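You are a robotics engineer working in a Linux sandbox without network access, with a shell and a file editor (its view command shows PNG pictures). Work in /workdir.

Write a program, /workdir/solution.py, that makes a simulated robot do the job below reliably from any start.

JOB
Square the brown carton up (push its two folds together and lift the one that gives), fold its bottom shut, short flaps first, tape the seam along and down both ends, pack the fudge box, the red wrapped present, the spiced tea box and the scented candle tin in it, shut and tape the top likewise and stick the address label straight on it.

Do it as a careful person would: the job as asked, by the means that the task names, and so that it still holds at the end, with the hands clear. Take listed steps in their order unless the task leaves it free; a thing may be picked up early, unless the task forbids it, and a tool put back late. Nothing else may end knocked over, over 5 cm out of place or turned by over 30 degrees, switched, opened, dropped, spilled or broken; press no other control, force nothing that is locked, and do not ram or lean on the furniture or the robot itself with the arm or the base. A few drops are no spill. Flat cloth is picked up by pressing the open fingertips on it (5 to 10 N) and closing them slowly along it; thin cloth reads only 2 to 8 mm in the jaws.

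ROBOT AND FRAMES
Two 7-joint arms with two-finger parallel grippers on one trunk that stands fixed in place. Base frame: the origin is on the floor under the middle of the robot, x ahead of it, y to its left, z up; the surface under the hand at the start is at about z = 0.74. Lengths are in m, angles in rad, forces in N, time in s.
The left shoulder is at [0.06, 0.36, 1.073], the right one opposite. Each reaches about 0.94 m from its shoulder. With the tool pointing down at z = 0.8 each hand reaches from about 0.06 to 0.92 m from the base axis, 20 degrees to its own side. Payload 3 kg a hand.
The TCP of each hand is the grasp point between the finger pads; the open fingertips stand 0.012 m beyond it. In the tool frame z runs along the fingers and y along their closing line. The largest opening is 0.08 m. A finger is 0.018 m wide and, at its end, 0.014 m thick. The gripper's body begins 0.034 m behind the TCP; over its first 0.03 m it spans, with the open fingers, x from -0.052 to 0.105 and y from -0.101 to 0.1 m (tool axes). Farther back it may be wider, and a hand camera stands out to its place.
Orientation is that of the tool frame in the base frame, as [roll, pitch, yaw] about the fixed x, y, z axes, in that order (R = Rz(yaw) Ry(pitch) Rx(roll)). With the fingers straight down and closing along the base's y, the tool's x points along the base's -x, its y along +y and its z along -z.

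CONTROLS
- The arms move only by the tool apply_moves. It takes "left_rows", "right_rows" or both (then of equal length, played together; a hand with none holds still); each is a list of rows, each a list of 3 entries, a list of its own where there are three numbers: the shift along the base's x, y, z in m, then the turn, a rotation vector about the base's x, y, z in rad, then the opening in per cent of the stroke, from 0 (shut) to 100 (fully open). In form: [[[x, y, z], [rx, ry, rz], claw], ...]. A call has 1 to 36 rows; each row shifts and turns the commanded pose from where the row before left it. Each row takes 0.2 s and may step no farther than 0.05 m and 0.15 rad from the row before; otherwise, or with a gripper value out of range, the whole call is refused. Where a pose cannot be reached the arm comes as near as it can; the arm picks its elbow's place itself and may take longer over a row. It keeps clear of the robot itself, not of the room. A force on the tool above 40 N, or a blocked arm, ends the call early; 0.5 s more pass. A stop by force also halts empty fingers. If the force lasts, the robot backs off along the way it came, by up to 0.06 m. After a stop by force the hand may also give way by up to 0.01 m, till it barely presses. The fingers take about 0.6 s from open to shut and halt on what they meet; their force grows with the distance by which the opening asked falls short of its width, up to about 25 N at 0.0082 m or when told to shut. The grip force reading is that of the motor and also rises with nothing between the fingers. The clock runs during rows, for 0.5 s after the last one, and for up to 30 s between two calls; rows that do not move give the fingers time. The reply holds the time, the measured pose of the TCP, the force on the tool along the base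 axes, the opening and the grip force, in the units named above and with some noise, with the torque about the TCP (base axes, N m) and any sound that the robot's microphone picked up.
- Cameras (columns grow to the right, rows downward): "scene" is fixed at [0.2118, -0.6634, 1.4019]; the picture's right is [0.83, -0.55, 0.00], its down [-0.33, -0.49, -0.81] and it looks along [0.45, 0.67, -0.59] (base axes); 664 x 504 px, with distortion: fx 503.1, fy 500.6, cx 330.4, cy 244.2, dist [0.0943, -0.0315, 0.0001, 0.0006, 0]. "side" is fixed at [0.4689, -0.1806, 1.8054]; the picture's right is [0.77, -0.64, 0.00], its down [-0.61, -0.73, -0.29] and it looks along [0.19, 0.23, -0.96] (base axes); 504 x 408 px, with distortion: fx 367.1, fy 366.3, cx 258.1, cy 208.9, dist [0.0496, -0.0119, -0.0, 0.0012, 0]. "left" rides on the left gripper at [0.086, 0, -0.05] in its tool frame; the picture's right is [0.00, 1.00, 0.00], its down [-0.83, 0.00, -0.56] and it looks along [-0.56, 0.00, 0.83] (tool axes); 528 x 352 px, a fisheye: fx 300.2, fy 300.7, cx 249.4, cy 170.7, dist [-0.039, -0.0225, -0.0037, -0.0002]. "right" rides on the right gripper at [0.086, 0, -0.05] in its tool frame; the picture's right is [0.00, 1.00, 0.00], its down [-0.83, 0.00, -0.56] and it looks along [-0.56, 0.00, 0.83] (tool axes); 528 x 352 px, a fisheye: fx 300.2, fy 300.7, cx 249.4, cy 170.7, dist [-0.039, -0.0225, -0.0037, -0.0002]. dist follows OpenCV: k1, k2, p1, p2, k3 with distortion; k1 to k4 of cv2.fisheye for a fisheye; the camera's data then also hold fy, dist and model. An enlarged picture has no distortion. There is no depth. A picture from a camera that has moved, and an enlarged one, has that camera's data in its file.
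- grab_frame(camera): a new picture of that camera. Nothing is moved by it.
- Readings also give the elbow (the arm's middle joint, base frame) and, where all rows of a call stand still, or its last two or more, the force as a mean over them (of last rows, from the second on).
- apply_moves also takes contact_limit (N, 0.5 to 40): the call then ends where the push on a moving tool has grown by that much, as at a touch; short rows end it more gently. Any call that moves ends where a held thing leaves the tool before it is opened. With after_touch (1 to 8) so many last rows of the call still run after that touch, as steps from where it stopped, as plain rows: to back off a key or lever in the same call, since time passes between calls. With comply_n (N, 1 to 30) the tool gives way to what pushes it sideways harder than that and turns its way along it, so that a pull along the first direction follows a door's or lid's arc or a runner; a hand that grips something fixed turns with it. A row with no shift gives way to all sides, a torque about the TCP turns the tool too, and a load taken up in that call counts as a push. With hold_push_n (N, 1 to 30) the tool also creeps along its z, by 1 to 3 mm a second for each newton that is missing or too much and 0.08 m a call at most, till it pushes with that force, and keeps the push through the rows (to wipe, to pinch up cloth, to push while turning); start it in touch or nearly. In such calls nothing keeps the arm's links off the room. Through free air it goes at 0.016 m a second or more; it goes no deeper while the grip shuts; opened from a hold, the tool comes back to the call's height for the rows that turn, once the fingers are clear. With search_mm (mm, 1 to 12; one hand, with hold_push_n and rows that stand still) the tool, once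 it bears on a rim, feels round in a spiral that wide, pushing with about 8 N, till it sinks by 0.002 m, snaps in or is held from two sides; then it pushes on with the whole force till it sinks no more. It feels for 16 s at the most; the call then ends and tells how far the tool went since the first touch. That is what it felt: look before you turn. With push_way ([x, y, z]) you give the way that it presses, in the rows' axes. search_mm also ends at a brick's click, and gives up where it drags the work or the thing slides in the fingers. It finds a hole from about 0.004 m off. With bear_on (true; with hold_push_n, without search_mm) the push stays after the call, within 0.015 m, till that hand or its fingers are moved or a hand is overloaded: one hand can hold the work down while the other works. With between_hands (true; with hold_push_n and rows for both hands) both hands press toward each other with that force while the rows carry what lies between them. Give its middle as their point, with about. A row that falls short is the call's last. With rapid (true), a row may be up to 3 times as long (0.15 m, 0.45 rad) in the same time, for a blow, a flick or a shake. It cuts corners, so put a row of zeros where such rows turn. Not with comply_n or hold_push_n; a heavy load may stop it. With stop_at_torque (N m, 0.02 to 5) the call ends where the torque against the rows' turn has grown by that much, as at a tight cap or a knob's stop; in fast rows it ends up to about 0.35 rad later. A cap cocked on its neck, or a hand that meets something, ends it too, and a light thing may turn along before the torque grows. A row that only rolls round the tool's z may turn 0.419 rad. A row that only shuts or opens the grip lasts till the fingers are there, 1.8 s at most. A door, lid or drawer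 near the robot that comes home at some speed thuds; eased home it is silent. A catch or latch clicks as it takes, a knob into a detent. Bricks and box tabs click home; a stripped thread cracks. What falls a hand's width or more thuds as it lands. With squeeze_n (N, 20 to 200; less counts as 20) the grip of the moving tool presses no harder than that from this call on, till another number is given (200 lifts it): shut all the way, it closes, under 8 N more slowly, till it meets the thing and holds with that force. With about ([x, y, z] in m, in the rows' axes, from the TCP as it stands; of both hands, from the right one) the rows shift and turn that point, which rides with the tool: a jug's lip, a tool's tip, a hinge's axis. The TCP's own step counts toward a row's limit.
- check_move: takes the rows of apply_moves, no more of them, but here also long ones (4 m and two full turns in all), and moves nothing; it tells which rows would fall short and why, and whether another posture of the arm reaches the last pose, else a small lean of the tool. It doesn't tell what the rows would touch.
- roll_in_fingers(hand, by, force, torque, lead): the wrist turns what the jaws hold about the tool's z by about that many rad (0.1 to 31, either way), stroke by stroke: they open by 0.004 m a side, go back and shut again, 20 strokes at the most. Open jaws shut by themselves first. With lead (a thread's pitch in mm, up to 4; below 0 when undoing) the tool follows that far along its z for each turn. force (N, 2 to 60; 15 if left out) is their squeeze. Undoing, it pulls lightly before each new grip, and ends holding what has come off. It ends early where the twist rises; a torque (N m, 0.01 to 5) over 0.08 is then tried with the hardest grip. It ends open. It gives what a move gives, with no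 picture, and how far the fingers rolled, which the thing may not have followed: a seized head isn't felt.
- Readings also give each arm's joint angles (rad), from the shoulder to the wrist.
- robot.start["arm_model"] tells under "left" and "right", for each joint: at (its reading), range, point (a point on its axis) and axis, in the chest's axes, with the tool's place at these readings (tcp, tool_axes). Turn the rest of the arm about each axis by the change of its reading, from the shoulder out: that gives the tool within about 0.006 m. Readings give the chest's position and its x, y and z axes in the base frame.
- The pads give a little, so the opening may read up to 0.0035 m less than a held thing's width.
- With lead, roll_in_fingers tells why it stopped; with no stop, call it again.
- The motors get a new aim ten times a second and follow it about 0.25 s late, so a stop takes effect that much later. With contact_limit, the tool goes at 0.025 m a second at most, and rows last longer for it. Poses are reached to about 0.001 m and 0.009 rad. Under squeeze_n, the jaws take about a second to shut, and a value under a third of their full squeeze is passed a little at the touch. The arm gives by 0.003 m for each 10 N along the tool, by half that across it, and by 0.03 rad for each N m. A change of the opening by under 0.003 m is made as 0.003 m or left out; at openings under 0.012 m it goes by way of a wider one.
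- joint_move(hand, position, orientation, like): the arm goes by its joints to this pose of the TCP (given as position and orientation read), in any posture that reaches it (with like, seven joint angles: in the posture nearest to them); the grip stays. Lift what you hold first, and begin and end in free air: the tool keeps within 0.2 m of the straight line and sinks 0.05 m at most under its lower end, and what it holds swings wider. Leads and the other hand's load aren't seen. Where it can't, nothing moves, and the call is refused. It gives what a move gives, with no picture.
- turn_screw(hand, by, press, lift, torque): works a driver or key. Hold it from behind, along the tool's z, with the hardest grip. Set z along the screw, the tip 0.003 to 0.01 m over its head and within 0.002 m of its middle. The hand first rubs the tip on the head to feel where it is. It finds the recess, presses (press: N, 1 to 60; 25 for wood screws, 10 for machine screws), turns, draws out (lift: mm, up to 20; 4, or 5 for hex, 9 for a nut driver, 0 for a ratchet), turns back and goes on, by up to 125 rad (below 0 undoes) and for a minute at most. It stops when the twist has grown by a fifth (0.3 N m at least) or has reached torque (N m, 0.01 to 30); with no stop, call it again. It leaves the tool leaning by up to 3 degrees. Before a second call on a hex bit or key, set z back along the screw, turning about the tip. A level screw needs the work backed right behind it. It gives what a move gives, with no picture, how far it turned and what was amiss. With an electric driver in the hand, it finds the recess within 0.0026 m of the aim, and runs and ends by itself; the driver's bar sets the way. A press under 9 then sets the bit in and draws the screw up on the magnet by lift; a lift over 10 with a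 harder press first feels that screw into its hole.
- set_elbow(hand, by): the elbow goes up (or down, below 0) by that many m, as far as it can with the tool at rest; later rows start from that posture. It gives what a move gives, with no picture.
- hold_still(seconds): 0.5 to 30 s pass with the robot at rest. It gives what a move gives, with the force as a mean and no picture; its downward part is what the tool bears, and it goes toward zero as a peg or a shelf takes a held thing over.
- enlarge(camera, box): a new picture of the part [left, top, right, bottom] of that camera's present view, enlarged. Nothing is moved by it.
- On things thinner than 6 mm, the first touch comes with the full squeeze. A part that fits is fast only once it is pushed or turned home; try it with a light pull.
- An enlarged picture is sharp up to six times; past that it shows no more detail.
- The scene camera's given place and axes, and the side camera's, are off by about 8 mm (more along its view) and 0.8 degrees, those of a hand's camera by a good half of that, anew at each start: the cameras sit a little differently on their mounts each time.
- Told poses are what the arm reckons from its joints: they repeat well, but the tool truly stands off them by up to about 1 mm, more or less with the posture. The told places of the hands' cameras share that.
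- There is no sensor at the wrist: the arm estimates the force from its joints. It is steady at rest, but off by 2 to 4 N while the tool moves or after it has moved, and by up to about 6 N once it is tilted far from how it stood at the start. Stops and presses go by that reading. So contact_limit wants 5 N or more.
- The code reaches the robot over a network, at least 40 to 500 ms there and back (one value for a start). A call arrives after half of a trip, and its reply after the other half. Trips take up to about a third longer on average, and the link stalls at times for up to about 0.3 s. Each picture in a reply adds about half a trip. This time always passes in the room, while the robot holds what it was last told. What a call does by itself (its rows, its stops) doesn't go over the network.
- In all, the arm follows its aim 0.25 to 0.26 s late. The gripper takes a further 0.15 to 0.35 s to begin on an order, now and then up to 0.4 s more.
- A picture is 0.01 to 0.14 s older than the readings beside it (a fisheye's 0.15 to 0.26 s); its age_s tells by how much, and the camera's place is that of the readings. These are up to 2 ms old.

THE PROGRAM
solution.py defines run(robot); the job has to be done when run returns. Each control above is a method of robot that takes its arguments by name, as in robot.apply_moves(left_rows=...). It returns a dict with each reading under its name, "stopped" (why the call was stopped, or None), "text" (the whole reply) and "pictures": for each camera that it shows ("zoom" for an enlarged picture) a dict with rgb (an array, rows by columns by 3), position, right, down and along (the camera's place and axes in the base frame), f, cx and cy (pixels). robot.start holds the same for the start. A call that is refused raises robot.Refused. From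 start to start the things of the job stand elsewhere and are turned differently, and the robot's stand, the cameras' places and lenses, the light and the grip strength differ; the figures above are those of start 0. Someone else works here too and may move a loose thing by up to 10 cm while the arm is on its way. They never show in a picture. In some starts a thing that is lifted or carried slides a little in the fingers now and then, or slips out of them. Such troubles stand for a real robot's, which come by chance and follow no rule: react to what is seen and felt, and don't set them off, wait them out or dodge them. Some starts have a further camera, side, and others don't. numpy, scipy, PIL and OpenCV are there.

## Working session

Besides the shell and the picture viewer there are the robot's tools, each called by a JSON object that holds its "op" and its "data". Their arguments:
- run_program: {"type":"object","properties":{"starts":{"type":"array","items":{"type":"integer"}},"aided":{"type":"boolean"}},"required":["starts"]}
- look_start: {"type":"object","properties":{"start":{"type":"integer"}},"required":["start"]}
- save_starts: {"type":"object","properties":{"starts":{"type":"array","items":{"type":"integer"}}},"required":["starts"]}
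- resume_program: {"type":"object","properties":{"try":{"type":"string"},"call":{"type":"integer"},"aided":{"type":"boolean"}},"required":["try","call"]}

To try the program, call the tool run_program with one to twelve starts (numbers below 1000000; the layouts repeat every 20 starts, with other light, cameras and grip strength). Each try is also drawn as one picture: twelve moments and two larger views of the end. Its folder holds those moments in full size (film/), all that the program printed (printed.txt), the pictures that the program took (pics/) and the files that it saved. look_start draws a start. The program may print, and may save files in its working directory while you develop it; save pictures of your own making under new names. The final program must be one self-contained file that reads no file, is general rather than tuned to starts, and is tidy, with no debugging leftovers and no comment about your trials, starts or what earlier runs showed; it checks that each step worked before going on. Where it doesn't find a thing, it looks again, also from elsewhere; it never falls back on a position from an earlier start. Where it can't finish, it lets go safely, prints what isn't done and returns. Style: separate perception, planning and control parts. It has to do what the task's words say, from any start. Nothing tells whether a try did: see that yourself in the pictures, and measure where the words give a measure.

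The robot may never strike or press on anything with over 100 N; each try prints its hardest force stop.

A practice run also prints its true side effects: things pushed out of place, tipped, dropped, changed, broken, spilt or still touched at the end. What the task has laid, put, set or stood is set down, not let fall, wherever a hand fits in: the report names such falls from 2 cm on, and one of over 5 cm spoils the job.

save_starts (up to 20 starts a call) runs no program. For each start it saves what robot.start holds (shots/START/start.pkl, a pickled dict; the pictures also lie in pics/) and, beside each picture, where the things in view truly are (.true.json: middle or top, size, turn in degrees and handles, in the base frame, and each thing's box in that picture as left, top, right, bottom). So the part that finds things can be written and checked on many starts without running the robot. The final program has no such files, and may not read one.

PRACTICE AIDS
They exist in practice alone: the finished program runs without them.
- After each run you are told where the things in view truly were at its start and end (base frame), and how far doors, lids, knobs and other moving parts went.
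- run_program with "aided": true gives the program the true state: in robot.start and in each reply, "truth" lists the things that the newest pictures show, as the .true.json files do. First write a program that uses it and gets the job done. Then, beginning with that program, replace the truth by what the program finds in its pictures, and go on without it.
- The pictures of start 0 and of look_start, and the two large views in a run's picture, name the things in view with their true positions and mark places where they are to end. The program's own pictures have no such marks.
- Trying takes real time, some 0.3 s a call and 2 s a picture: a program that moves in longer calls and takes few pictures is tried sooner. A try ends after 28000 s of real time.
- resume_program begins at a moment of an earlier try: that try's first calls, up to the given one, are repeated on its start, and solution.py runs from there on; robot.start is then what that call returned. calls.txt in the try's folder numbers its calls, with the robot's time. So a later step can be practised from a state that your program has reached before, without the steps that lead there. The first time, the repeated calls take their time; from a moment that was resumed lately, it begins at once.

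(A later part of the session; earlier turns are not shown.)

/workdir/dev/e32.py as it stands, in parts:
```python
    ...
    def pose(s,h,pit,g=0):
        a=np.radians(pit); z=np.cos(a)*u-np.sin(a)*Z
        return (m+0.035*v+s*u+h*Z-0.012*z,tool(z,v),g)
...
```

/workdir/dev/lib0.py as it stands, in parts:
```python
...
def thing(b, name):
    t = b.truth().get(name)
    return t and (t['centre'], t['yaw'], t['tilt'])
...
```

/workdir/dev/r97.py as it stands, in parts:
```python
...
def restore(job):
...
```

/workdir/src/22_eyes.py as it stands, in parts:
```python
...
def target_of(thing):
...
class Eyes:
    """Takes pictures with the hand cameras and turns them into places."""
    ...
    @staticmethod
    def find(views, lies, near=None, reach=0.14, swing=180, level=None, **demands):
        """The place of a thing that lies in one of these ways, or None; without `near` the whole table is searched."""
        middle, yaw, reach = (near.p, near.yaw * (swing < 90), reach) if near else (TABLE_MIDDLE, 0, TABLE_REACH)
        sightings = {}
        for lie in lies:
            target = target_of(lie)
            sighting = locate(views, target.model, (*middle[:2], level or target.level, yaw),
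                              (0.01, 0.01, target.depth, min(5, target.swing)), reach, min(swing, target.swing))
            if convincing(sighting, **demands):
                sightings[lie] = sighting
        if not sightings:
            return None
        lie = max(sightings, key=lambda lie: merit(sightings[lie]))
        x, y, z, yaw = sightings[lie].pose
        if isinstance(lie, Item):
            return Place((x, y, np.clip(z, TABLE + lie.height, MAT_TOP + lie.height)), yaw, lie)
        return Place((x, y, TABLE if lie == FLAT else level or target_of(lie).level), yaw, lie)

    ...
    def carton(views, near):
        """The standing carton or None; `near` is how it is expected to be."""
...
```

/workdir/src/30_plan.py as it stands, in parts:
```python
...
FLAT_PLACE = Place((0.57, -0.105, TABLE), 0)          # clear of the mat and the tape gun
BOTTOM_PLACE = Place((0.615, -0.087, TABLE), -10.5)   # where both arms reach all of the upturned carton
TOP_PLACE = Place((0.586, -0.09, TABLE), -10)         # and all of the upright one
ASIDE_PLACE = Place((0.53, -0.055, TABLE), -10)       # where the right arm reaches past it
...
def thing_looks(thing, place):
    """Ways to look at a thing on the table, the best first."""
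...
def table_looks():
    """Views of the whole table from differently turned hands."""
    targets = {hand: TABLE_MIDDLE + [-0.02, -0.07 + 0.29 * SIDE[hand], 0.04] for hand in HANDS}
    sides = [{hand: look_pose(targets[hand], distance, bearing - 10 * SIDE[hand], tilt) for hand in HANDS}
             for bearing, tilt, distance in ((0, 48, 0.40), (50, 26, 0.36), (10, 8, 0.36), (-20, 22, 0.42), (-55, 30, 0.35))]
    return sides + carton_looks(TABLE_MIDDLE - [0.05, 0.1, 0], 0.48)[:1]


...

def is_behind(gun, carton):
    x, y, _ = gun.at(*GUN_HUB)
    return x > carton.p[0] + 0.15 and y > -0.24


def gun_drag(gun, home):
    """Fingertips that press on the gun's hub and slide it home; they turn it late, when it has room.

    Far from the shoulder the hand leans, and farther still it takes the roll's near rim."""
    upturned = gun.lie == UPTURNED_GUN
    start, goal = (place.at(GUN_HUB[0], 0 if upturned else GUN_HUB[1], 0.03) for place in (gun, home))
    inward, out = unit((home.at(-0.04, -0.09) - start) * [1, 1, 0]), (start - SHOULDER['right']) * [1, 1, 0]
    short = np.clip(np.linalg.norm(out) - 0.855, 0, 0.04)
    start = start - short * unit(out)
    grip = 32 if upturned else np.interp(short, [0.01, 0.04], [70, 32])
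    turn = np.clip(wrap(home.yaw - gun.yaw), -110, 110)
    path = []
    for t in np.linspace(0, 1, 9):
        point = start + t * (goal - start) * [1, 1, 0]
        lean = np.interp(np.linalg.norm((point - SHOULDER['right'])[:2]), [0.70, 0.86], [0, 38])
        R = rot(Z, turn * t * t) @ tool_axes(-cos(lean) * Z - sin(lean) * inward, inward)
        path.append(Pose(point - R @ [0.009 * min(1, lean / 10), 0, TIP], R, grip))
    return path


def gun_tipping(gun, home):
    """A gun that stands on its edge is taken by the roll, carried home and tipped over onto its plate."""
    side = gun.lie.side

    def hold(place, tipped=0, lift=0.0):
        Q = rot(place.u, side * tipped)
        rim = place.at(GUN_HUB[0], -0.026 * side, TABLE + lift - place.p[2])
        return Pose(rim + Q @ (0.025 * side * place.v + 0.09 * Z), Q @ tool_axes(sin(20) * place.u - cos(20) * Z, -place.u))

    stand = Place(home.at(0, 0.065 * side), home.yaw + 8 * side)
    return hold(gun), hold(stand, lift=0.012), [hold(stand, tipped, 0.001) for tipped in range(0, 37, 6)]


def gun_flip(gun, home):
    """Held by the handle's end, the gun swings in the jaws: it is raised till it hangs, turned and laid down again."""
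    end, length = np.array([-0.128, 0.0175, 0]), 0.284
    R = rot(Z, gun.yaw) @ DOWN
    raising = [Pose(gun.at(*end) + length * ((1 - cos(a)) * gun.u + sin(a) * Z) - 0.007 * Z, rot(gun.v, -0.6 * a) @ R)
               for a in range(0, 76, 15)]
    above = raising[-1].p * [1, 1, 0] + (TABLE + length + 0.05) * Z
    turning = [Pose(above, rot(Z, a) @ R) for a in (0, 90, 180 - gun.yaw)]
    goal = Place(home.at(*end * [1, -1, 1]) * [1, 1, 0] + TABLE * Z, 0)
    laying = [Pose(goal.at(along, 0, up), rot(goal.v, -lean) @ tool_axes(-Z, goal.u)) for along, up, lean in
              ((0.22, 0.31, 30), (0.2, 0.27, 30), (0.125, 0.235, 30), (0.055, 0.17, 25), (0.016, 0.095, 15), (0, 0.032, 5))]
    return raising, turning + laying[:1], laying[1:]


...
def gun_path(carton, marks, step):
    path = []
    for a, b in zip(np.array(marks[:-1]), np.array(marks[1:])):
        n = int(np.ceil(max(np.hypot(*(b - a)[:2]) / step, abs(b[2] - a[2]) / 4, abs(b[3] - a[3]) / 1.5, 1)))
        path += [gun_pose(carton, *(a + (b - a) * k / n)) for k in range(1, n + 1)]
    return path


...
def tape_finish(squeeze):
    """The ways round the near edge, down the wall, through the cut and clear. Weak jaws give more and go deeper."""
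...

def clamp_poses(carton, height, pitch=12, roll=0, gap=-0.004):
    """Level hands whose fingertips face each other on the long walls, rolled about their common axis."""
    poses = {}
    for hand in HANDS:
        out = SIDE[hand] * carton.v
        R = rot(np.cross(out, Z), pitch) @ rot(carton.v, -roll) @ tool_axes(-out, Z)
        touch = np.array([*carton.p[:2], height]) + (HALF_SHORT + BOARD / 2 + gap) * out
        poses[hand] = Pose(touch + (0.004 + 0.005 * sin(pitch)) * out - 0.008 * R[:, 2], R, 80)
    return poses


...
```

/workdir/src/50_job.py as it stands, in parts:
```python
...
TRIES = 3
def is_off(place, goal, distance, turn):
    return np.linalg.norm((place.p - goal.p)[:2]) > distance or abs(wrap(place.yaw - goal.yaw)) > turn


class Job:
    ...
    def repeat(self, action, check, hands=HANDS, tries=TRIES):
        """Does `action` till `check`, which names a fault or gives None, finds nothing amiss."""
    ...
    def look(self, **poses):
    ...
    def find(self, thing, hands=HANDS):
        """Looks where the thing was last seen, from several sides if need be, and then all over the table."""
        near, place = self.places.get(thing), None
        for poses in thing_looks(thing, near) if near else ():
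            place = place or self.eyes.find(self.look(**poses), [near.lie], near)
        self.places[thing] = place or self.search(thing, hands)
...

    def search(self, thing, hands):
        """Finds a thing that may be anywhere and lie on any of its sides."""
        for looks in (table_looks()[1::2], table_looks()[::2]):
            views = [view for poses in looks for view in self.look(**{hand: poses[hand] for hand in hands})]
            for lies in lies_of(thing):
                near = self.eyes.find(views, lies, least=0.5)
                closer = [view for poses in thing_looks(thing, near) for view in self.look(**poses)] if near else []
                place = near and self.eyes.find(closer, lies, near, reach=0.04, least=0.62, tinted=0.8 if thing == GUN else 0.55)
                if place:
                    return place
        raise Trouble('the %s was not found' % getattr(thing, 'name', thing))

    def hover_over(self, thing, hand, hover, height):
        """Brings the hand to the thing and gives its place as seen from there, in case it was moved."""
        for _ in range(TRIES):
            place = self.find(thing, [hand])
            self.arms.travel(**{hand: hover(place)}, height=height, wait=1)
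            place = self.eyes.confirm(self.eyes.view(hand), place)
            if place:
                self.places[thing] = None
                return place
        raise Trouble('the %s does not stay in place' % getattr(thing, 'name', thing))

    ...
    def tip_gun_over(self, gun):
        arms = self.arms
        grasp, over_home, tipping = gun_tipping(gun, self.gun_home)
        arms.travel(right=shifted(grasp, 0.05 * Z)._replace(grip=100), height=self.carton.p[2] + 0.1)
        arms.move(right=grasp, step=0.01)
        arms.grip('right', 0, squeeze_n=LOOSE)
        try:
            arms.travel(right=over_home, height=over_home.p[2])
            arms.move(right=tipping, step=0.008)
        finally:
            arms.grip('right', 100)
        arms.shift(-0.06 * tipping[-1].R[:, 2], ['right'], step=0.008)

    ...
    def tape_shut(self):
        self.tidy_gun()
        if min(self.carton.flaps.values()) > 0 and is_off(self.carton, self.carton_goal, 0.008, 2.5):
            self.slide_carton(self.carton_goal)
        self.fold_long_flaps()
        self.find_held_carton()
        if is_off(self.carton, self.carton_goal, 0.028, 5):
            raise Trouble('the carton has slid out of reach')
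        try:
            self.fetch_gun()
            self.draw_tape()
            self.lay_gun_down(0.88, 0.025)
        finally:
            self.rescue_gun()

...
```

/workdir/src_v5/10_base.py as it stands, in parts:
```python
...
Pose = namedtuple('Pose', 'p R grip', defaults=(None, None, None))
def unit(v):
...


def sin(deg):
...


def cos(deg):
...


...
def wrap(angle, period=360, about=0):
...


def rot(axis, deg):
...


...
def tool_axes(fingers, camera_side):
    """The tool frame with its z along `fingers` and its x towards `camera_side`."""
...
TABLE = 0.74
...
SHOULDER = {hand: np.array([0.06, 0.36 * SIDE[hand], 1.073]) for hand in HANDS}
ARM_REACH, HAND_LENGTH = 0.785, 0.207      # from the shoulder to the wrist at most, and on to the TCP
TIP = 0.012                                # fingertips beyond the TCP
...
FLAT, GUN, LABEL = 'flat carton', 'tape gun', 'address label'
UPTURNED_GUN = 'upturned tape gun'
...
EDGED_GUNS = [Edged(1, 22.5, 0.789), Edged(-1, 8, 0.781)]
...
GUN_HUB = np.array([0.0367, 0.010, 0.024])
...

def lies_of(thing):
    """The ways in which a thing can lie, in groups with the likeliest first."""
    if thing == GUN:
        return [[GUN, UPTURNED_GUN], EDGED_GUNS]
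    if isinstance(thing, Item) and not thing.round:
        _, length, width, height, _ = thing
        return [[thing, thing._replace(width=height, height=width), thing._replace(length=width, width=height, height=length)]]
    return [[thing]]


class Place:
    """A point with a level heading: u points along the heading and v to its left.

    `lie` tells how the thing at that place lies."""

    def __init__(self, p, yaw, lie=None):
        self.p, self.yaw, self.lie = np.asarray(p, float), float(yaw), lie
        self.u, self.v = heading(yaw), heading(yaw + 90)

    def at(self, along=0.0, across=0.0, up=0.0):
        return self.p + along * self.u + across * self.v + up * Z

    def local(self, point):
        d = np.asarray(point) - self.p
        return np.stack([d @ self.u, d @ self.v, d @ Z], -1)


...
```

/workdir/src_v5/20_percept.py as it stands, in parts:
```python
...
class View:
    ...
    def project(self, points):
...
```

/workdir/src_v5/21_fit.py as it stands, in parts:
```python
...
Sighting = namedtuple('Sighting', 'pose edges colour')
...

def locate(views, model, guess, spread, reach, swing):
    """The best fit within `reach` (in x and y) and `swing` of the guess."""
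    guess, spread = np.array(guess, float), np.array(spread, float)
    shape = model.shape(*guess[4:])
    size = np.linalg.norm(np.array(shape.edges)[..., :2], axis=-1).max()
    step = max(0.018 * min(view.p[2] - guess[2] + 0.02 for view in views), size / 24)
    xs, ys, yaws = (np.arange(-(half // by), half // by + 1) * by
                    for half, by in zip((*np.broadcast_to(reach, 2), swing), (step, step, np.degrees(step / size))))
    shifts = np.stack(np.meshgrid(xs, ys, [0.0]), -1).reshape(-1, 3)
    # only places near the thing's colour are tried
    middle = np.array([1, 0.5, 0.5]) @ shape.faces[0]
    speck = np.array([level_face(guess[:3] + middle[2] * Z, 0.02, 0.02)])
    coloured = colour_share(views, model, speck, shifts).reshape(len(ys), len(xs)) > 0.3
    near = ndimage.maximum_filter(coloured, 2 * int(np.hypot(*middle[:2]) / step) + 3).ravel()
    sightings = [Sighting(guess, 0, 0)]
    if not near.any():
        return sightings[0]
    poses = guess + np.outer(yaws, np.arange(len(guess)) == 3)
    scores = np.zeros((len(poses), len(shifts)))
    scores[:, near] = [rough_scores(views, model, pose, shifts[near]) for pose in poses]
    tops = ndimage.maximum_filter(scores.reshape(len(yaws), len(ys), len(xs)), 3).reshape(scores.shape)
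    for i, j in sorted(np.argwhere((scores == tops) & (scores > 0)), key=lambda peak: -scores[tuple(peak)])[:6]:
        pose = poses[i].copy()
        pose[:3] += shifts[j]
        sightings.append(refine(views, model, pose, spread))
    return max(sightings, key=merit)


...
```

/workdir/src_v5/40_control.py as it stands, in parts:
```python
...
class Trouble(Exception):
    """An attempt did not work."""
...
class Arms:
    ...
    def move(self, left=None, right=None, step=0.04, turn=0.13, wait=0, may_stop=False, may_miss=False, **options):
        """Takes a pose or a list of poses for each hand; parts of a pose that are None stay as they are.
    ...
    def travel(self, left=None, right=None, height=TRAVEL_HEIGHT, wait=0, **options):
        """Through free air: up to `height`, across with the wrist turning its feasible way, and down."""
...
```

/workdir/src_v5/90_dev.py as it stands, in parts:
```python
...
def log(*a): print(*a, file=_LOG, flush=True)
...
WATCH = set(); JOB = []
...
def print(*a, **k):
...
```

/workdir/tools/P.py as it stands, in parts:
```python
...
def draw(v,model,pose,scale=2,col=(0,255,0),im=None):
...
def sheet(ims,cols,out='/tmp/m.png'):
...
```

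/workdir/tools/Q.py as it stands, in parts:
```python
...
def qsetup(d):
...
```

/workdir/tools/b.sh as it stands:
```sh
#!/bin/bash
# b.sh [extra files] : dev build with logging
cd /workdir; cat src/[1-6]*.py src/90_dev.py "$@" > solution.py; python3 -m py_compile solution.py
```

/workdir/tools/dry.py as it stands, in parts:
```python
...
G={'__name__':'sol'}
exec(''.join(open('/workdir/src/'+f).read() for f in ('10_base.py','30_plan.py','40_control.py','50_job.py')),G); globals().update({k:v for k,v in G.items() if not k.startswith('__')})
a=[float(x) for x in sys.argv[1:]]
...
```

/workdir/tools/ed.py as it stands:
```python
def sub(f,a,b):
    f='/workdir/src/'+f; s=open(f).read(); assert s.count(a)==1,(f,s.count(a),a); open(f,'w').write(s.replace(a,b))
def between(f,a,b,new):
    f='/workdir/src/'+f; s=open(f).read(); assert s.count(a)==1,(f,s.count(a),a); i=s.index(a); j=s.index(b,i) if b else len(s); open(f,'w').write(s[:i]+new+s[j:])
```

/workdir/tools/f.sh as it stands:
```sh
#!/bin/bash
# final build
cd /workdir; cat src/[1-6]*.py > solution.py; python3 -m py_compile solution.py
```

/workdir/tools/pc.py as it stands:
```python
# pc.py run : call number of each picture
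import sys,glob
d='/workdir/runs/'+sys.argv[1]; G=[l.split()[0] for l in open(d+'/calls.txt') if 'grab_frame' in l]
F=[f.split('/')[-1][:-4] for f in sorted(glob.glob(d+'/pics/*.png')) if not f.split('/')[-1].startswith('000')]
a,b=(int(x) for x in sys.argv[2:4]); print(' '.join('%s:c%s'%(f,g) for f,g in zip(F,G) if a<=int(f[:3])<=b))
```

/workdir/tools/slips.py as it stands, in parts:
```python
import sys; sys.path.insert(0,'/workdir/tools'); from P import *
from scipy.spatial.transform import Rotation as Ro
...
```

```bash
cd /workdir; cat > /tmp/e.py <<'E'
exec(open('/workdir/tools/ed.py').read())
sub('30_plan.py',"BOTTOM_PLACE = Place((0.615, -0.087, TABLE), -10.5)","BOTTOM_PLACE = Place((0.617, -0.085, TABLE), -11.5)")
sub('30_plan.py',"TOP_PLACE = Place((0.586, -0.09, TABLE), -10)  ","TOP_PLACE = Place((0.59, -0.086, TABLE), -12)  ")
sub('10_base.py',"ARM_REACH, HAND_LENGTH = 0.785, 0.207      # from the shoulder to the wrist at most, and on to the TCP",
 "ARM_FOLD, ARM_REACH = 0.222, 0.785         # from the shoulder to the wrist at least and at most\nHAND_LENGTH = 0.207                        # from the wrist to the TCP")
sub('30_plan.py','''def clamp_poses(''','''def is_cramped(carton):
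    """Whether the right arm would have to fold too far to take the gun round the near edge."""
    poses = gun_path(carton, tape_finish(30)[0], 0.004)
    return min(np.linalg.norm(pose.p - HAND_LENGTH * pose.R[:, 2] - SHOULDER['right']) for pose in poses) < ARM_FOLD


def clamp_poses(''')
sub('50_job.py',"if is_off(self.carton, self.carton_goal, 0.028, 5):","if is_off(self.carton, self.carton_goal, 0.028, 6) or is_cramped(self.carton):")
between('30_plan.py','def is_behind(gun, carton):','def gun_flip(','''def is_behind(gun, carton):
    hub, end = gun.at(*GUN_HUB), gun.at(-0.15)
    return min(hub[0] - 0.06, end[0]) > carton.p[0] + 0.09 and hub[1] > -0.28


def way_home(start, goal, turn):
    """Points on the gun's way, each with how far it has turned by then. It turns late, when it has room.

    A handle that would sweep over the carton's place is first taken round it."""
    if turn < 20:
        return [(start + t * (goal - start), turn * t * t) for t in np.linspace(0, 1, 9)]
    corner = np.array([start[0], min(start[1], goal[1] + 0.035), start[2]])
    return ([(a + t * (b - a), 0) for a, b in ((start, corner), (corner, goal)) for t in (0, 0.25, 0.5, 0.75)]
            + [(goal, turned) for turned in np.linspace(0, turn, 5)])


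def gun_drag(gun, home):
    """Fingertips that press on the gun's hub and slide it home.

    Far from the shoulder the hand leans, and farther still it takes the roll's near rim."""
    upturned = gun.lie == UPTURNED_GUN
    start, goal = (place.at(GUN_HUB[0], 0 if upturned else GUN_HUB[1], gun.p[2] - place.p[2] + 0.03) for place in (gun, home))
    inward, out = unit((home.at(-0.04, -0.09) - start) * [1, 1, 0]), (start - SHOULDER['right']) * [1, 1, 0]
    short = np.clip(np.linalg.norm(out) - 0.855, 0, 0.04)
    grip = 32 if upturned else np.interp(short, [0.01, 0.04], [70, 32])
    path = []
    for point, turned in way_home(start - short * unit(out), goal, np.clip(wrap(home.yaw - gun.yaw), -110, 110)):
        lean = np.interp(np.linalg.norm((point - SHOULDER['right'])[:2]), [0.70, 0.86], [0, 38])
        R = rot(Z, turned) @ tool_axes(-cos(lean) * Z - sin(lean) * inward, inward)
        path.append(Pose(point - R @ [0.009 * min(1, lean / 10), 0, TIP], R, grip))
    return path


def gun_tipping(gun, home):
    """A gun that stands on its edge is taken by the roll, carried home and tipped over onto its plate."""
    side = gun.lie.side

    def hold(place, tipped=0, lift=0.0):
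        Q = rot(place.u, side * tipped)
        rim = place.at(GUN_HUB[0], -0.026 * side, TABLE + lift - place.p[2])
        return Pose(rim + Q @ (0.025 * side * place.v + 0.09 * Z), Q @ tool_axes(sin(20) * place.u - cos(20) * Z, -place.u))

    stand = Place(home.at(0, 0.065 * side), home.yaw + 8 * side)
    way = way_home(gun.p, home.p, stand.yaw - wrap(gun.yaw, about=45))
    carrying = [hold(place, lift=0.012) for place in [Place(point, gun.yaw + turned) for point, turned in way] + [stand]]
    return hold(gun), carrying, [hold(stand, tipped, 0.001) for tipped in range(0, 37, 6)]


''')
sub('50_job.py',"grasp, over_home, tipping = gun_tipping","grasp, carrying, tipping = gun_tipping")
sub('50_job.py',"            arms.travel(right=over_home, height=over_home.p[2])\n","            arms.move(right=carrying, step=0.025)\n")
between('50_job.py','    def search(self, thing, hands):','    def hover_over(','''    def search(self, thing, hands):
        """Finds a thing that may be anywhere and lie on any of its sides; what may be it is looked at closely."""
        lies, ruled_out = lies_of(thing), []
        for looks in (table_looks()[1::2], table_looks()[::2]):
            views = [view for poses in looks for view in self.look(**{hand: poses[hand] for hand in hands})]
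            for _ in range(TRIES):
                near = self.eyes.find(views, lies, ruled_out=ruled_out, least=0.45)
                if not near:
                    break
                closer = [view for poses in thing_looks(thing, near) for view in self.look(**poses)]
                place = self.eyes.find(closer, lies, near, reach=0.06, least=0.62, tinted=0.8 if thing == GUN else 0.55)
                if place:
                    return place
                ruled_out.append(near.p)
        raise Trouble('the %s was not found' % getattr(thing, 'name', thing))

''')
between('10_base.py','def lies_of(thing):','class Place:','''def lies_of(thing):
    """The ways in which a thing can lie."""
    if thing == GUN:
        return [GUN, UPTURNED_GUN, *EDGED_GUNS]
    if isinstance(thing, Item) and not thing.round:
        _, length, width, height, _ = thing
        return [thing, thing._replace(width=height, height=width), thing._replace(length=width, width=height, height=length)]
    return [thing]


''')
sub('22_eyes.py',"swing=180, level=None, **demands):","swing=180, level=None, ruled_out=(), **demands):")
sub('22_eyes.py',"reach, min(swing, target.swing))","reach, min(swing, target.swing), ruled_out)")
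sub('21_fit.py','''def locate(views, model, guess, spread, reach, swing):
    """The best fit within `reach` (in x and y) and `swing` of the guess."""''','''def locate(views, model, guess, spread, reach, swing, ruled_out=()):
    """The best fit within `reach` (in x and y) and `swing` of the guess, away from the points ruled out."""''')
sub('21_fit.py','''    sightings = [Sighting(guess, 0, 0)]
''','''    for point in ruled_out:
        near &= np.linalg.norm((guess[:3] + shifts - point)[:, :2], axis=1) > 0.75 * size
    sightings = [Sighting(guess, 0, 0)]
''')
E
python3 /tmp/e.py; tools/f.sh; python3 tools/pc.py 113_start92 100 330; cat > /tmp/a.py <<'E'
import sys; sys.path.insert(0,'/workdir/tools'); from Q import *
F,V=qsetup('113_start97'); E=Eyes(None)
for ns in ([129,132,134],[167,169,171]):
    ro=[]
    for k in range(3):
        t=time.time(); p=E.find([V(n) for n in ns],lies_of(GUN),ruled_out=ro,least=0.45); print(ns,p and (p.p,round(p.yaw),p.lie),round(time.time()-t))
        if not p: break
        ro.append(p.p)
p=E.find([V(n) for n in (202,205,207)],lies_of(GUN),Place((0.85,-0.2,0.78),0),reach=0.06,least=0.62,tinted=0.8); print(p.p,p.yaw,p.lie)
E
python3 /tmp/a.py
```

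```text
107_right:c86 110_right:c88 112_right:c90 125_left:c101 126_right:c102 128_left:c104 129_right:c105 131_right:c107 133_right:c109 136_right:c111 139_right:c114 142_right:c116 144_right:c118 154_left:c127 155_right:c128 167_right:c138 178_right:c148 180_right:c150 182_right:c152 185_right:c154 187_right:c156 189_right:c158 199_right:c167 201_left:c169 202_right:c170 213_left:c180 214_right:c181 229_right:c195 232_right:c197 234_right:c199 242_right:c207 267_left:c229 268_right:c230 270_left:c232 271_right:c233 274_right:c236 276_right:c238 278_right:c240 281_right:c242 283_right:c244 286_right:c247 298_left:c258 299_right:c259 303_left:c263 304_right:c264 311_left:c270 312_right:c271 315_left:c274 317_left:c276 328_left:c287 329_right:c288
[129, 132, 134] (array([ 0.98, -0.53,  0.79]), 2, Edged(side=1, pitch=22.5, level=0.789)) 11
[129, 132, 134] (array([ 0.82, -0.22,  0.79]), -109, Edged(side=1, pitch=22.5, level=0.789)) 9
[129, 132, 134] (array([ 0.88, -0.59,  0.77]), 123, 'upturned tape gun') 7
[167, 169, 171] (array([ 0.89, -0.57,  0.77]), 157, 'tape gun') 11
[167, 169, 171] None 6
[ 0.82 -0.22  0.79] -108.66626610402218 Edged(side=1, pitch=22.5, level=0.789)
```

```bash
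cd /workdir; python3 tools/res2.py 113_start97 103 126,127 0 "[63,63,45,45]" > dev/r97.py; cat >> dev/r97.py <<'E'
LIMIT=140
def main(job,steps):
    restore(job); job.places[GUN]=None; WATCH.add('red tape gun'); job.repeat(job.tape_shut, job.tape_fault, tries=2); print('taped')
E
tools/b.sh dev/r97.py; cat > tools/s.sh <<'E'
#!/bin/bash
# very compact log: s.sh run [from] [to]
cd /workdir; sed -e 's/ [bflr][Wbt]=-\?[0-9]*//g; s/L\[[^]]*\] o[0-9.]* //; s/ q[-0-9.]* g[0-9]* / /; s/ y\([-0-9]*\)\.0/ y\1/g; s/, 0\.866\]/]/; s/:[0-9]\{4\}//' runs/$1/log.txt | grep -v ' look ' | grep -v 'fold_long\|set_elbow\|joint_move\|clamp_carton\|release_carton' | cut -c1-${4:-150} | sed -n ${2:-1},${3:-60}p
E
chmod +x tools/s.sh
```

```text
(no output)
```

{"op": "resume_program", "data": {"try": "113_start97", "call": 103, "aided": true}}

```text
start 97: the program ran to its end; ended at 506 s after 111 calls; force stops 0; side effects: none; picture: runs/116_start97/film.png
truly, at the start (base frame, m): brown carton middle [0.635, -0.058, 0.742], turned -113.0 degrees; fudge box middle [0.627, 0.199, 0.761], turned -2.0 degrees; brown carton inside top [0.594, -0.041, 0.818], turned -113.0 degrees; red wrapped present middle [0.529, 0.293, 0.763], turned 0.0 degrees; spiced tea box middle [0.629, 0.291, 0.765], turned 3.0 degrees; scented candle tin middle [0.529, 0.199, 0.764], turned -90.0 degrees; address label middle [0.754, 0.205, 0.815], turned -86.0 degrees; plywood mat middle [0.579, 0.245, 0.743], turned -90.0 degrees; brown carton back top flap middle [0.658, -0.231, 0.751], turned to 0.0 degrees (shut 90.0, open 0.0); brown carton back wall middle [0.576, -0.196, 0.751], turned to 178.0 degrees (shut 90.0, open 0.0); brown carton right top flap middle [0.641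, -0.262, 0.744], turned to -0.0 degrees (shut 90.0, open 0.0); brown carton right wall middle [0.563, -0.229, 0.744], turned to 2.0 degrees (shut 90.0, open 0.0); brown carton front top flap middle [0.717, -0.093, 0.742], turned to 0.0 degrees (shut 90.0, open 0.0); brown carton left top flap middle [0.727, -0.059, 0.748], turned to 0.0 degrees (shut 90.0, open 0.0); brown carton left wall middle [0.648, -0.026, 0.748], turned to 2.0 degrees (shut 90.0, open 0.0); brown carton back bottom flap middle [0.494, -0.162, 0.751], turned to 0.0 degrees (shut 90.0, open 0.0)
truly, at the end (base frame, m): brown carton middle [0.636, 0.002, 0.866], turned 171.0 degrees; fudge box middle [0.627, 0.199, 0.761], turned -2.0 degrees; brown carton inside top [0.623, -0.074, 0.911], turned 171.0 degrees; red wrapped present middle [0.529, 0.293, 0.763], turned 0.0 degrees; spiced tea box middle [0.629, 0.291, 0.765], turned 3.0 degrees; scented candle tin middle [0.529, 0.199, 0.764], turned -90.0 degrees; address label middle [0.754, 0.205, 0.815], turned -86.0 degrees; brown carton back bottom flap middle [0.612, -0.111, 0.917], turned to 90.1 degrees (shut 90.0, open 0.0); brown carton front bottom flap middle [0.63, -0.036, 0.917], turned to 90.3 degrees (shut 90.0, open 0.0); brown carton right bottom flap middle [0.548, -0.063, 0.913], turned to 90.0 degrees (shut 90.0, open 0.0); brown carton left bottom flap middle [0.694, -0.084, 0.913], turned to 90.0 degrees (shut 90.0, open 0.0); brown carton back wall middle [0.605, -0.149, 0.866], turned to 92.2 degrees (shut 90.0, open 0.0); brown carton right wall middle [0.51, -0.056, 0.866], turned to 87.8 degrees (shut 90.0, open 0.0); brown carton left wall middle [0.731, -0.092, 0.866], turned to 87.8 degrees (shut 90.0, open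 0.0)
truly, parts that move: brown carton back top flap turns from 90 (shut) to 0 (open) degrees: 0 at the start, -1.7 to 2.2 on the way, 0.5 at the end; brown carton back wall turns from 90 (shut) to 0 (open) degrees: 178 at the start, 45.1 to 178 on the way, 92.2 at the end; brown carton right top flap turns from 90 (shut) to 0 (open) degrees: -0 at the start, -0 to 0.1 on the way, 0.1 at the end; brown carton right wall turns from 90 (shut) to 0 (open) degrees: 2 at the start, 2 to 134.9 on the way, 87.8 at the end; brown carton front top flap turns from 90 (shut) to 0 (open) degrees: 0 at the start, -0.3 to 2.8 on the way, 1.2 at the end; brown carton left top flap turns from 90 (shut) to 0 (open) degrees: 0 at the start, 0 to 0 on the way, -0 at the end; brown carton left wall turns from 90 (shut) to 0 (open) degrees: 2 at the start, 2 to 134.9 on the way, 87.8 at the end; brown carton back bottom flap turns from 90 (shut) to 0 (open) degrees: 0 at the start, -62.4 to 90.3 on the way, 90.1 at the end
Fault: the tape gun does not lie in its place
taped
```

```bash
cd /workdir; tools/s.sh 116_start97 1 30
```

```text
SEE Edged(side=1, pitch=22.5, level=0.789)  3 ['e0.46 c1.00', 'e0.54 c0.72', 'e0.60 c1.00', 'e0.52 c0.80'] [ 0.8173 -0.218   0.789 ] -109.0 err [-2.7 
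SEE Edged(side=1, pitch=22.5, level=0.789)  3 ['e0.23 c0.31', 'e0.41 c0.50', 'e0.65 c1.00', 'e0.46 c0.96'] [ 0.82   -0.2163  0.789 ] -108.6 err [0.  1
120 t291 slide_carton R[2, -13, 1] o63.7 | C[0.548, 0.019, 0.872] y170 t90
SEE carton 2 ['e0.92 c0.94'] [ 0.5296 -0.0543  0.9165] y-10.2 s-1.8 [85, 88, 39, 38] err [0.1 1.7 0. ] 0.1 0.6
128 t309 tip_gun_over R[-2, 1, 1] o79.5 | C[0.546, 0.019] y170 t90 gun[0.82, -0.218, 0.789] y-107 t90
129 t311 tip_gun_over R[0, 0, 2] o79.5 | C[0.546, 0.019] y170 t90 gun[0.82, -0.218, 0.789] y-107 t90
130 t314 tip_gun_over R[0, 0, 2] o54.4 | C[0.546, 0.019] y170 t90 gun[0.819, -0.218, 0.789] y-107 t90
131 t322 tip_gun_over R[0, 0, -4] o54.4 | C[0.546, 0.019] y170 t90 gun[0.653, -0.411, 0.802] y8 t90
132 t324 tip_gun_over R[0, 1, -4] o54.4 | C[0.546, 0.019] y170 t90 gun[0.649, -0.347, 0.801] y14 t90
133 t327 tip_gun_over R[1, 2, -4] o54.4 | C[0.546, 0.019] y170 t90 gun[0.657, -0.379, 0.795] y1 t54
134 t329 tip_gun_over R[2, -2, 0] o80.0 | C[0.546, 0.019] y170 t90 gun[0.656, -0.386, 0.791] y-1 t48
135 t331 tip_gun_over R[0, 2, -1] o80.0 | C[0.546, 0.019] y170 t90 gun[0.658, -0.465, 0.769] y2 t0
SEE tape gun  1 ['e0.99 c1.00'] [ 0.6564 -0.4647  0.769 ] 2.1 err [-1.6  0.3  0. ] 0.1
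PRINT Fault: the tape gun does not lie in its place
139 t340 drag_gun R[-2, 0, 1] o56.0 | C[0.546, 0.019] y170 t90 gun[0.658, -0.465, 0.769] y2 t0
141 t343 drag_gun R[-1, 1, 2] o56.0 | C[0.546, 0.019] y170 t90 gun[0.658, -0.465, 0.769] y2 t0
142 t346 drag_gun R[-5, 0, 15] o56.2 | C[0.546, 0.019] y170 t90 gun[0.658, -0.465, 0.769] y2 t0
143 t348 drag_gun R[1, -2, 15] o56.0 | C[0.546, 0.019] y170 t90 gun[0.655, -0.413, 0.769] y5 t0
144 t351 withdraw R[-1, 0, -1] o56.0 | C[0.546, 0.019] y170 t90 gun[0.655, -0.413, 0.769] y5 t0
SEE tape gun  1 ['e0.99 c1.00'] [ 0.6549 -0.4124  0.769 ] 4.9 err [-0.1  0.6  0. ] -0.1
SEE carton 2 ['e0.92 c0.94'] [ 0.5295 -0.0544  0.9165] y-10.2 s-2.0 [85, 88, 39, 38] err [0.  1.6 0. ] 0.1 0.4
154 t373 slide_carton R[-1, -10, 1] o63.7 | C[0.637, -0.01, 0.871] y169 t90
SEE carton 2 ['e0.93 c0.91'] [ 0.6173 -0.0836  0.9165] y-11.5 s-2.6 [88, 88, 39, 37] err [0.3 0.9 0. ] 0.3 -0.1
SEE carton 1 ['e0.83 c0.97', 'e0.69 c1.00'] [ 0.6211 -0.073   0.9165] y-10.2 s-1.5 [90, 90, 90, 89] err [1.1 0.  0. ] -0.2 0.7
SEE tape gun  1 ['e0.99 c1.00'] [ 0.6549 -0.4126  0.769 ] 4.9 err [-0.1  0.4  0. ] -0.1 stale
178 t419 hover_over R[0, 0, 1] o43.7 | C[0.636, 0.002] y170 t90 gun[0.655, -0.413, 0.769] y5 t0
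SEE tape gun  1 ['e0.65 c0.83'] [ 0.6572 -0.412   0.769 ] 4.9 err [2.2 1.  0. ] -0.1
180 t422 fetch_gun R[1, 0, 4] o43.7 | C[0.636, 0.002] y170 t90 gun[0.655, -0.413, 0.769] y5 t0
181 t423 fetch_gun R[2, -1, 3] o22.1 | C[0.636, 0.002] y170 t90 gun[0.655, -0.41, 0.769] y5 t0
182 t425 fetch_gun R[-1, 2, -4] o22.1 | C[0.636, 0.002] y170 t90 gun[0.655, -0.411, 0.879] y5 t0
```

```bash
cd /workdir; cat > /tmp/a.py <<'E'
import sys; sys.path.insert(0,'/workdir/tools'); from Q import *
F,V=qsetup('113_start97'); E=Eyes(None)
def show(ns,m):
    o=[]
    for lie in lies_of(GUN):
        t=target_of(lie); s=locate([V(n) for n in ns],t.model,(m[0],m[1],t.level,0),(0.01,0.01,t.depth,5),0.06,180); o.append('%.2f/%.2f'%(s.edges,s.colour))
    print(ns,m,o)
for m in ((0.98,-0.53),(0.88,-0.59),(0.78,-0.55)):
    show([137,146,149],m); show([151,162,164],m)
show([202,205,207],(0.82,-0.22))
t=target_of(EDGED_GUNS[0]); s=locate([V(n) for n in (202,205,207)],t.model,(0.82,-0.22,t.level,0),(0.01,0.01,t.depth,5),0.04,180)
ims=[]
for n in (202,205,207):
    v=V(n); im=draw(v,t.model,s.pose,3); c=(v.project(s.pose[:3])*3).astype(int); im=cv2.copyMakeBorder(im,300,300,300,300,0); ims.append(im[c[1]+50:c[1]+550,c[0]+20:c[0]+580])
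sheet(ims,3)
E
python3 /tmp/a.py
```

```text
[137, 146, 149] (0.98, -0.53) ['0.27/0.61', '0.25/0.63', '0.21/0.43', '0.26/0.44']
[151, 162, 164] (0.98, -0.53) ['0.28/0.67', '0.23/0.67', '0.24/0.43', '0.24/0.44']
[137, 146, 149] (0.88, -0.59) ['0.34/0.93', '0.31/0.80', '0.39/0.53', '0.41/0.52']
[151, 162, 164] (0.88, -0.59) ['0.35/0.77', '0.32/0.68', '0.39/0.49', '0.37/0.60']
[137, 146, 149] (0.78, -0.55) ['0.29/0.70', '0.37/0.64', '0.37/0.74', '0.43/0.61']
[151, 162, 164] (0.78, -0.55) ['0.38/0.72', '0.41/0.64', '0.37/0.59', '0.43/0.58']
[202, 205, 207] (0.82, -0.22) ['0.23/0.33', '0.41/0.50', '0.68/1.00', '0.45/0.91']
```

View /tmp/m.png

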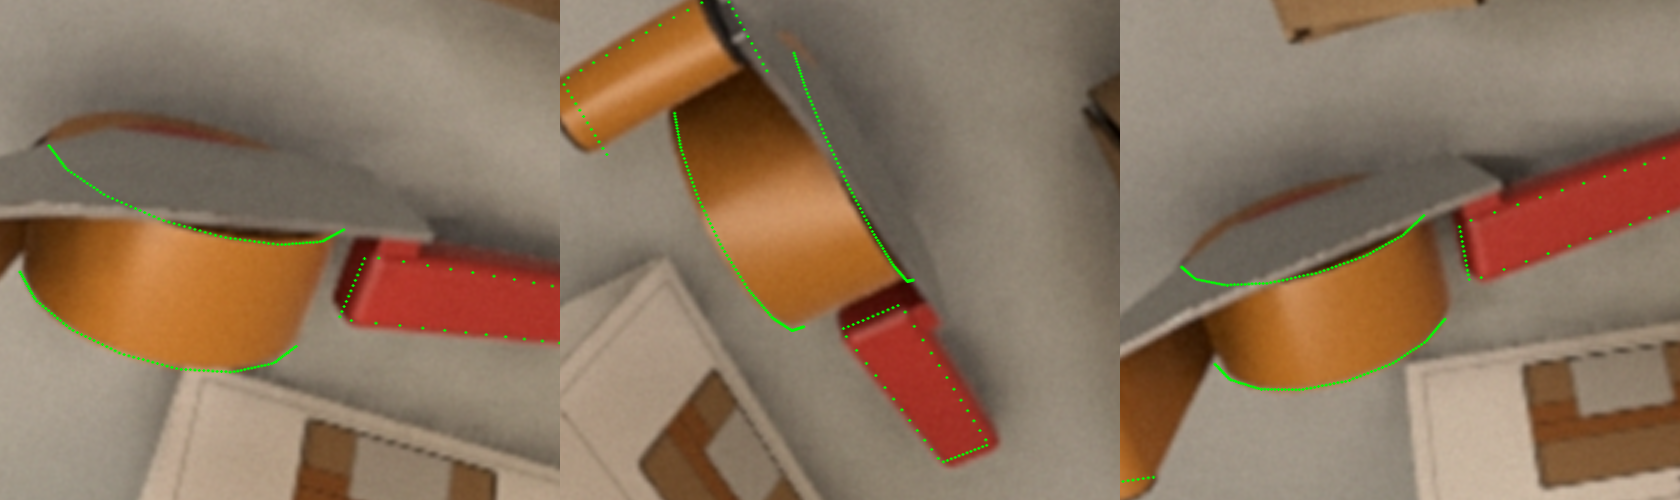

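```bash
cd /workdir; cat > /tmp/e.py <<'E'
exec(open('/workdir/tools/ed.py').read())
sub('50_job.py',"        lies, ruled_out = lies_of(thing), []\n","        lies, ruled_out = lies_of(thing), []\n        demands = dict(least=0.55, tinted=0.8) if thing == GUN else dict(least=0.62)\n")
sub('50_job.py',"reach=0.06, least=0.62, tinted=0.8 if thing == GUN else 0.55)","reach=0.06, **demands)")
E
python3 /tmp/e.py; tools/f.sh; cp solution.py old/final_117.py; rm -rf src_v6; cp -r src src_v6
```

```text
(no output)
```

{"op": "run_program", "data": {"starts": [102,103,104,105,106,107,108,109,110,111,112,113]}}

```text
start 102: the program ran to its end; ended at 758 s after 337 calls; force stops 0; side effects: none; picture: runs/117_start102/film.png
truly, at the start (base frame, m): brown carton middle [0.658, -0.061, 0.742], turned -83.0 degrees; fudge box middle [0.624, 0.208, 0.761], turned -3.0 degrees; brown carton inside top [0.614, -0.066, 0.818], turned -83.0 degrees; red wrapped present middle [0.529, 0.304, 0.763], turned -1.0 degrees; spiced tea box middle [0.629, 0.3, 0.765], turned 2.0 degrees; scented candle tin middle [0.526, 0.21, 0.764], turned -91.0 degrees; address label middle [0.76, 0.195, 0.815], turned -74.0 degrees; plywood mat middle [0.578, 0.255, 0.743], turned -91.0 degrees; brown carton back bottom flap middle [0.587, -0.22, 0.751], turned to 0.0 degrees (shut 90.0, open 0.0); brown carton back wall middle [0.675, -0.21, 0.751], turned to 178.0 degrees (shut 90.0, open 0.0); brown carton front bottom flap middle [0.57, -0.071, 0.742], turned to 0.0 degrees (shut 90.0, open 0.0); brown carton back top flap middle [0.764, -0.2, 0.751], turned to 0.0 degrees (shut 90.0, open 0.0); brown carton left bottom flap middle [0.57, -0.036, 0.748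], turned to 0.0 degrees (shut 90.0, open 0.0); brown carton left wall middle [0.654, -0.026, 0.748], turned to 2.0 degrees (shut 90.0, open 0.0); brown carton front top flap middle [0.747, -0.051, 0.742], turned to 0.0 degrees (shut 90.0, open 0.0); red tape gun middle [0.655, -0.399, 0.769], turned 9.0 degrees
truly, at the end (base frame, m): brown carton middle [0.602, -0.008, 0.792], turned -11.0 degrees; fudge box middle [0.655, -0.099, 0.762], turned -103.0 degrees; brown carton inside top [0.587, -0.083, 0.748], turned -11.0 degrees; red wrapped present middle [0.525, -0.074, 0.764], turned -101.0 degrees; spiced tea box middle [0.588, -0.104, 0.762], turned -100.0 degrees; scented candle tin middle [0.6, -0.039, 0.762], turned 168.0 degrees; address label middle [0.595, -0.049, 0.845], turned -101.0 degrees; plywood mat middle [0.578, 0.255, 0.743], turned -91.0 degrees; red tape gun middle [0.655, -0.398, 0.769], turned 9.0 degrees; brown carton back top flap middle [0.586, -0.122, 0.843], turned to 90.2 degrees (shut 90.0, open 0.0); brown carton back wall middle [0.579, -0.16, 0.792], turned to 92.5 degrees (shut 90.0, open 0.0); sponge middle [0.28, 0.588, 0.876]; brown carton left top flap middle [0.518, -0.068, 0.839], turned to 90.0 degrees (shut 90.0, open 0.0); brown carton right top flap middle [0.663, -0.099, 0.839], turned to 90.0 degrees (shut 90.0, open 0.0); label feeder middle [0.785, 0.202, 0.777], turned -74.0 degrees; brown carton front top flap middle [0.595, -0.045, 0.843], turned to 90.3 degrees (shut 90.0, open 0.0)
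truly, parts that move: brown carton back bottom flap turns from 90 (shut) to 0 (open) degrees: 0 at the start, -62.8 to 90.3 on the way, 90 at the end; brown carton back wall turns from 90 (shut) to 0 (open) degrees: 178 at the start, 45 to 178 on the way, 92.5 at the end; brown carton front bottom flap turns from 90 (shut) to 0 (open) degrees: 0 at the start, -78.6 to 90.3 on the way, 90 at the end; brown carton back top flap turns from 90 (shut) to 0 (open) degrees: 0 at the start, -62.2 to 90.3 on the way, 90.2 at the end; brown carton left bottom flap turns from 90 (shut) to 0 (open) degrees: 0 at the start, 0 to 122.9 on the way, 89.7 at the end; brown carton left wall turns from 90 (shut) to 0 (open) degrees: 2 at the start, 2 to 135 on the way, 87.5 at the end; brown carton front top flap turns from 90 (shut) to 0 (open) degrees: 0 at the start, -79.3 to 90.3 on the way, 90.3 at the end; brown carton right bottom flap turns from 90 (shut) to 0 (open) degrees: -0 at the start, -0 to 123.4 on the way, 89.7 at the end
Trouble: stopped in row 1 (left hand): the held thing left the tool; the commanded pose is now the measured one
Fault: the red wrapped present is not in the carton
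The carton is packed, taped and labelled.

start 103: the program ran to its end; ended at 746 s after 311 calls; force stops 0; side effects: none; picture: runs/117_start103/film.png
truly, at the start (base frame, m): brown carton middle [0.643, -0.07, 0.742], turned -95.0 degrees; fudge box middle [0.635, 0.2, 0.761], turned -9.0 degrees; brown carton inside top [0.599, -0.067, 0.818], turned -95.0 degrees; red wrapped present middle [0.549, 0.305, 0.763], turned -7.0 degrees; spiced tea box middle [0.648, 0.291, 0.765], turned -4.0 degrees; scented candle tin middle [0.538, 0.212, 0.764], turned -97.0 degrees; address label middle [0.77, 0.196, 0.815], turned -85.0 degrees; plywood mat middle [0.593, 0.251, 0.743], turned -97.0 degrees; brown carton back wall middle [0.63, -0.22, 0.751], turned to 178.0 degrees (shut 90.0, open 0.0); brown carton back bottom flap middle [0.542, -0.212, 0.751], turned to 0.0 degrees (shut 90.0, open 0.0); brown carton right wall middle [0.627, -0.255, 0.744], turned to 2.0 degrees (shut 90.0, open 0.0); brown carton back top flap middle [0.719, -0.227, 0.751], turned to 0.0 degrees (shut 90.0, open 0.0); brown carton right bottom flap middle [0.543, -0.247, 0.744], turned to -0.0 degrees (shut 90.0, open 0.0); brown carton left wall middle [0.646, -0.035, 0.748], turned to 2.0 degrees (shut 90.0, open 0.0); brown carton front bottom flap middle [0.555, -0.063, 0.742], turned to 0.0 degrees (shut 90.0, open 0.0); brown carton left bottom flap middle [0.562, -0.028, 0.748], turned to 0.0 degrees (shut 90.0, open 0.0)
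truly, at the end (base frame, m): brown carton middle [0.6, -0.008, 0.792], turned -11.0 degrees; fudge box middle [0.65, -0.101, 0.762], turned -101.0 degrees; brown carton inside top [0.585, -0.083, 0.748], turned -11.0 degrees; red wrapped present middle [0.521, -0.069, 0.764], turned -100.0 degrees; spiced tea box middle [0.581, -0.107, 0.762], turned -101.0 degrees; scented candle tin middle [0.595, -0.042, 0.762], turned 161.0 degrees; address label middle [0.592, -0.049, 0.845], turned -101.0 degrees; red tape gun middle [0.646, -0.413, 0.769], turned 10.0 degrees; plywood mat middle [0.593, 0.251, 0.743], turned -97.0 degrees; brown carton back top flap middle [0.583, -0.122, 0.843], turned to 90.2 degrees (shut 90.0, open 0.0); brown carton back wall middle [0.575, -0.16, 0.792], turned to 92.0 degrees (shut 90.0, open 0.0); sponge middle [0.28, 0.588, 0.876]; brown carton left top flap middle [0.515, -0.069, 0.839], turned to 90.0 degrees (shut 90.0, open 0.0); brown carton right top flap middle [0.66, -0.099, 0.839], turned to 90.0 degrees (shut 90.0, open 0.0); brown carton front top flap middle [0.592, -0.046, 0.843], turned to 90.3 degrees (shut 90.0, open 0.0); label feeder middle [0.796, 0.198, 0.777], turned -85.0 degrees
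truly, parts that move: brown carton back wall turns from 90 (shut) to 0 (open) degrees: 178 at the start, 45 to 178 on the way, 92 at the end; brown carton back bottom flap turns from 90 (shut) to 0 (open) degrees: 0 at the start, -62.4 to 90.3 on the way, 90 at the end; brown carton right wall turns from 90 (shut) to 0 (open) degrees: 2 at the start, 2 to 135 on the way, 88 at the end; brown carton back top flap turns from 90 (shut) to 0 (open) degrees: 0 at the start, -62.4 to 90.3 on the way, 90.2 at the end; brown carton right bottom flap turns from 90 (shut) to 0 (open) degrees: -0 at the start, -0 to 122.7 on the way, 89.7 at the end; brown carton left wall turns from 90 (shut) to 0 (open) degrees: 2 at the start, 2 to 135 on the way, 88 at the end; brown carton front bottom flap turns from 90 (shut) to 0 (open) degrees: 0 at the start, -78.4 to 90.3 on the way, 90 at the end; brown carton left bottom flap turns from 90 (shut) to 0 (open) degrees: 0 at the start, 0 to 124.1 on the way, 89.7 at the end
The carton is packed, taped and labelled.

start 104: the program ran to its end; ended at 836 s after 313 calls; force stops 0; side effects: none; picture: runs/117_start104/film.png
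truly, at the start (base frame, m): brown carton middle [0.634, -0.05, 0.742], turned -101.0 degrees; fudge box middle [0.63, 0.202, 0.761], turned -14.0 degrees; brown carton inside top [0.59, -0.041, 0.818], turned -101.0 degrees; red wrapped present middle [0.553, 0.313, 0.763], turned -12.0 degrees; spiced tea box middle [0.651, 0.291, 0.765], turned -9.0 degrees; scented candle tin middle [0.534, 0.221, 0.764], turned -102.0 degrees; address label middle [0.763, 0.218, 0.815], turned -95.0 degrees; brown carton back wall middle [0.604, -0.197, 0.751], turned to 178.0 degrees (shut 90.0, open 0.0); brown carton back bottom flap middle [0.517, -0.179, 0.751], turned to 0.0 degrees (shut 90.0, open 0.0); brown carton right wall middle [0.597, -0.231, 0.744], turned to 2.0 degrees (shut 90.0, open 0.0); brown carton back top flap middle [0.691, -0.214, 0.751], turned to 0.0 degrees (shut 90.0, open 0.0); brown carton right bottom flap middle [0.514, -0.214, 0.744], turned to -0.0 degrees (shut 90.0, open 0.0); plywood mat middle [0.592, 0.256, 0.743], turned -102.0 degrees; brown carton front bottom flap middle [0.547, -0.032, 0.742], turned to 0.0 degrees (shut 90.0, open 0.0); brown carton left wall middle [0.641, -0.015, 0.748], turned to 2.0 degrees (shut 90.0, open 0.0); brown carton left bottom flap middle [0.558, 0.002, 0.748], turned to 0.0 degrees (shut 90.0, open 0.0)
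truly, at the end (base frame, m): brown carton middle [0.602, -0.009, 0.792], turned -10.0 degrees; brown carton inside top [0.588, -0.084, 0.748], turned -10.0 degrees; red wrapped present middle [0.526, -0.077, 0.764], turned -101.0 degrees; scented candle tin middle [0.599, -0.042, 0.762], turned 159.0 degrees; address label middle [0.596, -0.05, 0.845], turned -100.0 degrees; plywood mat middle [0.592, 0.256, 0.743], turned -102.0 degrees; red tape gun middle [0.653, -0.408, 0.769], turned 9.0 degrees; brown carton back top flap middle [0.588, -0.123, 0.843], turned to 90.2 degrees (shut 90.0, open 0.0); brown carton back wall middle [0.581, -0.161, 0.792], turned to 92.4 degrees (shut 90.0, open 0.0); sponge middle [0.28, 0.588, 0.876]; brown carton left top flap middle [0.519, -0.07, 0.839], turned to 90.0 degrees (shut 90.0, open 0.0); brown carton right top flap middle [0.664, -0.099, 0.839], turned to 90.0 degrees (shut 90.0, open 0.0); label feeder middle [0.789, 0.215, 0.777], turned -95.0 degrees; brown carton front top flap middle [0.595, -0.046, 0.843], turned to 90.3 degrees (shut 90.0, open 0.0); brown carton left wall middle [0.481, -0.065, 0.792], turned to 87.6 degrees (shut 90.0, open 0.0); brown carton back bottom flap middle [0.588, -0.123, 0.742], turned to 90.0 degrees (shut 90.0, open 0.0)
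truly, parts that move: brown carton back wall turns from 90 (shut) to 0 (open) degrees: 178 at the start, 45 to 178 on the way, 92.4 at the end; brown carton back bottom flap turns from 90 (shut) to 0 (open) degrees: 0 at the start, -62 to 90.3 on the way, 90 at the end; brown carton right wall turns from 90 (shut) to 0 (open) degrees: 2 at the start, 2 to 135 on the way, 87.6 at the end; brown carton back top flap turns from 90 (shut) to 0 (open) degrees: 0 at the start, -63.1 to 90.3 on the way, 90.2 at the end; brown carton right bottom flap turns from 90 (shut) to 0 (open) degrees: -0 at the start, -0 to 123.1 on the way, 89.7 at the end; brown carton front bottom flap turns from 90 (shut) to 0 (open) degrees: 0 at the start, -79.1 to 90.3 on the way, 90 at the end; brown carton left wall turns from 90 (shut) to 0 (open) degrees: 2 at the start, 2 to 135 on the way, 87.6 at the end; brown carton left bottom flap turns from 90 (shut) to 0 (open) degrees: 0 at the start, 0 to 124.9 on the way, 89.7 at the end
The carton is packed, taped and labelled.

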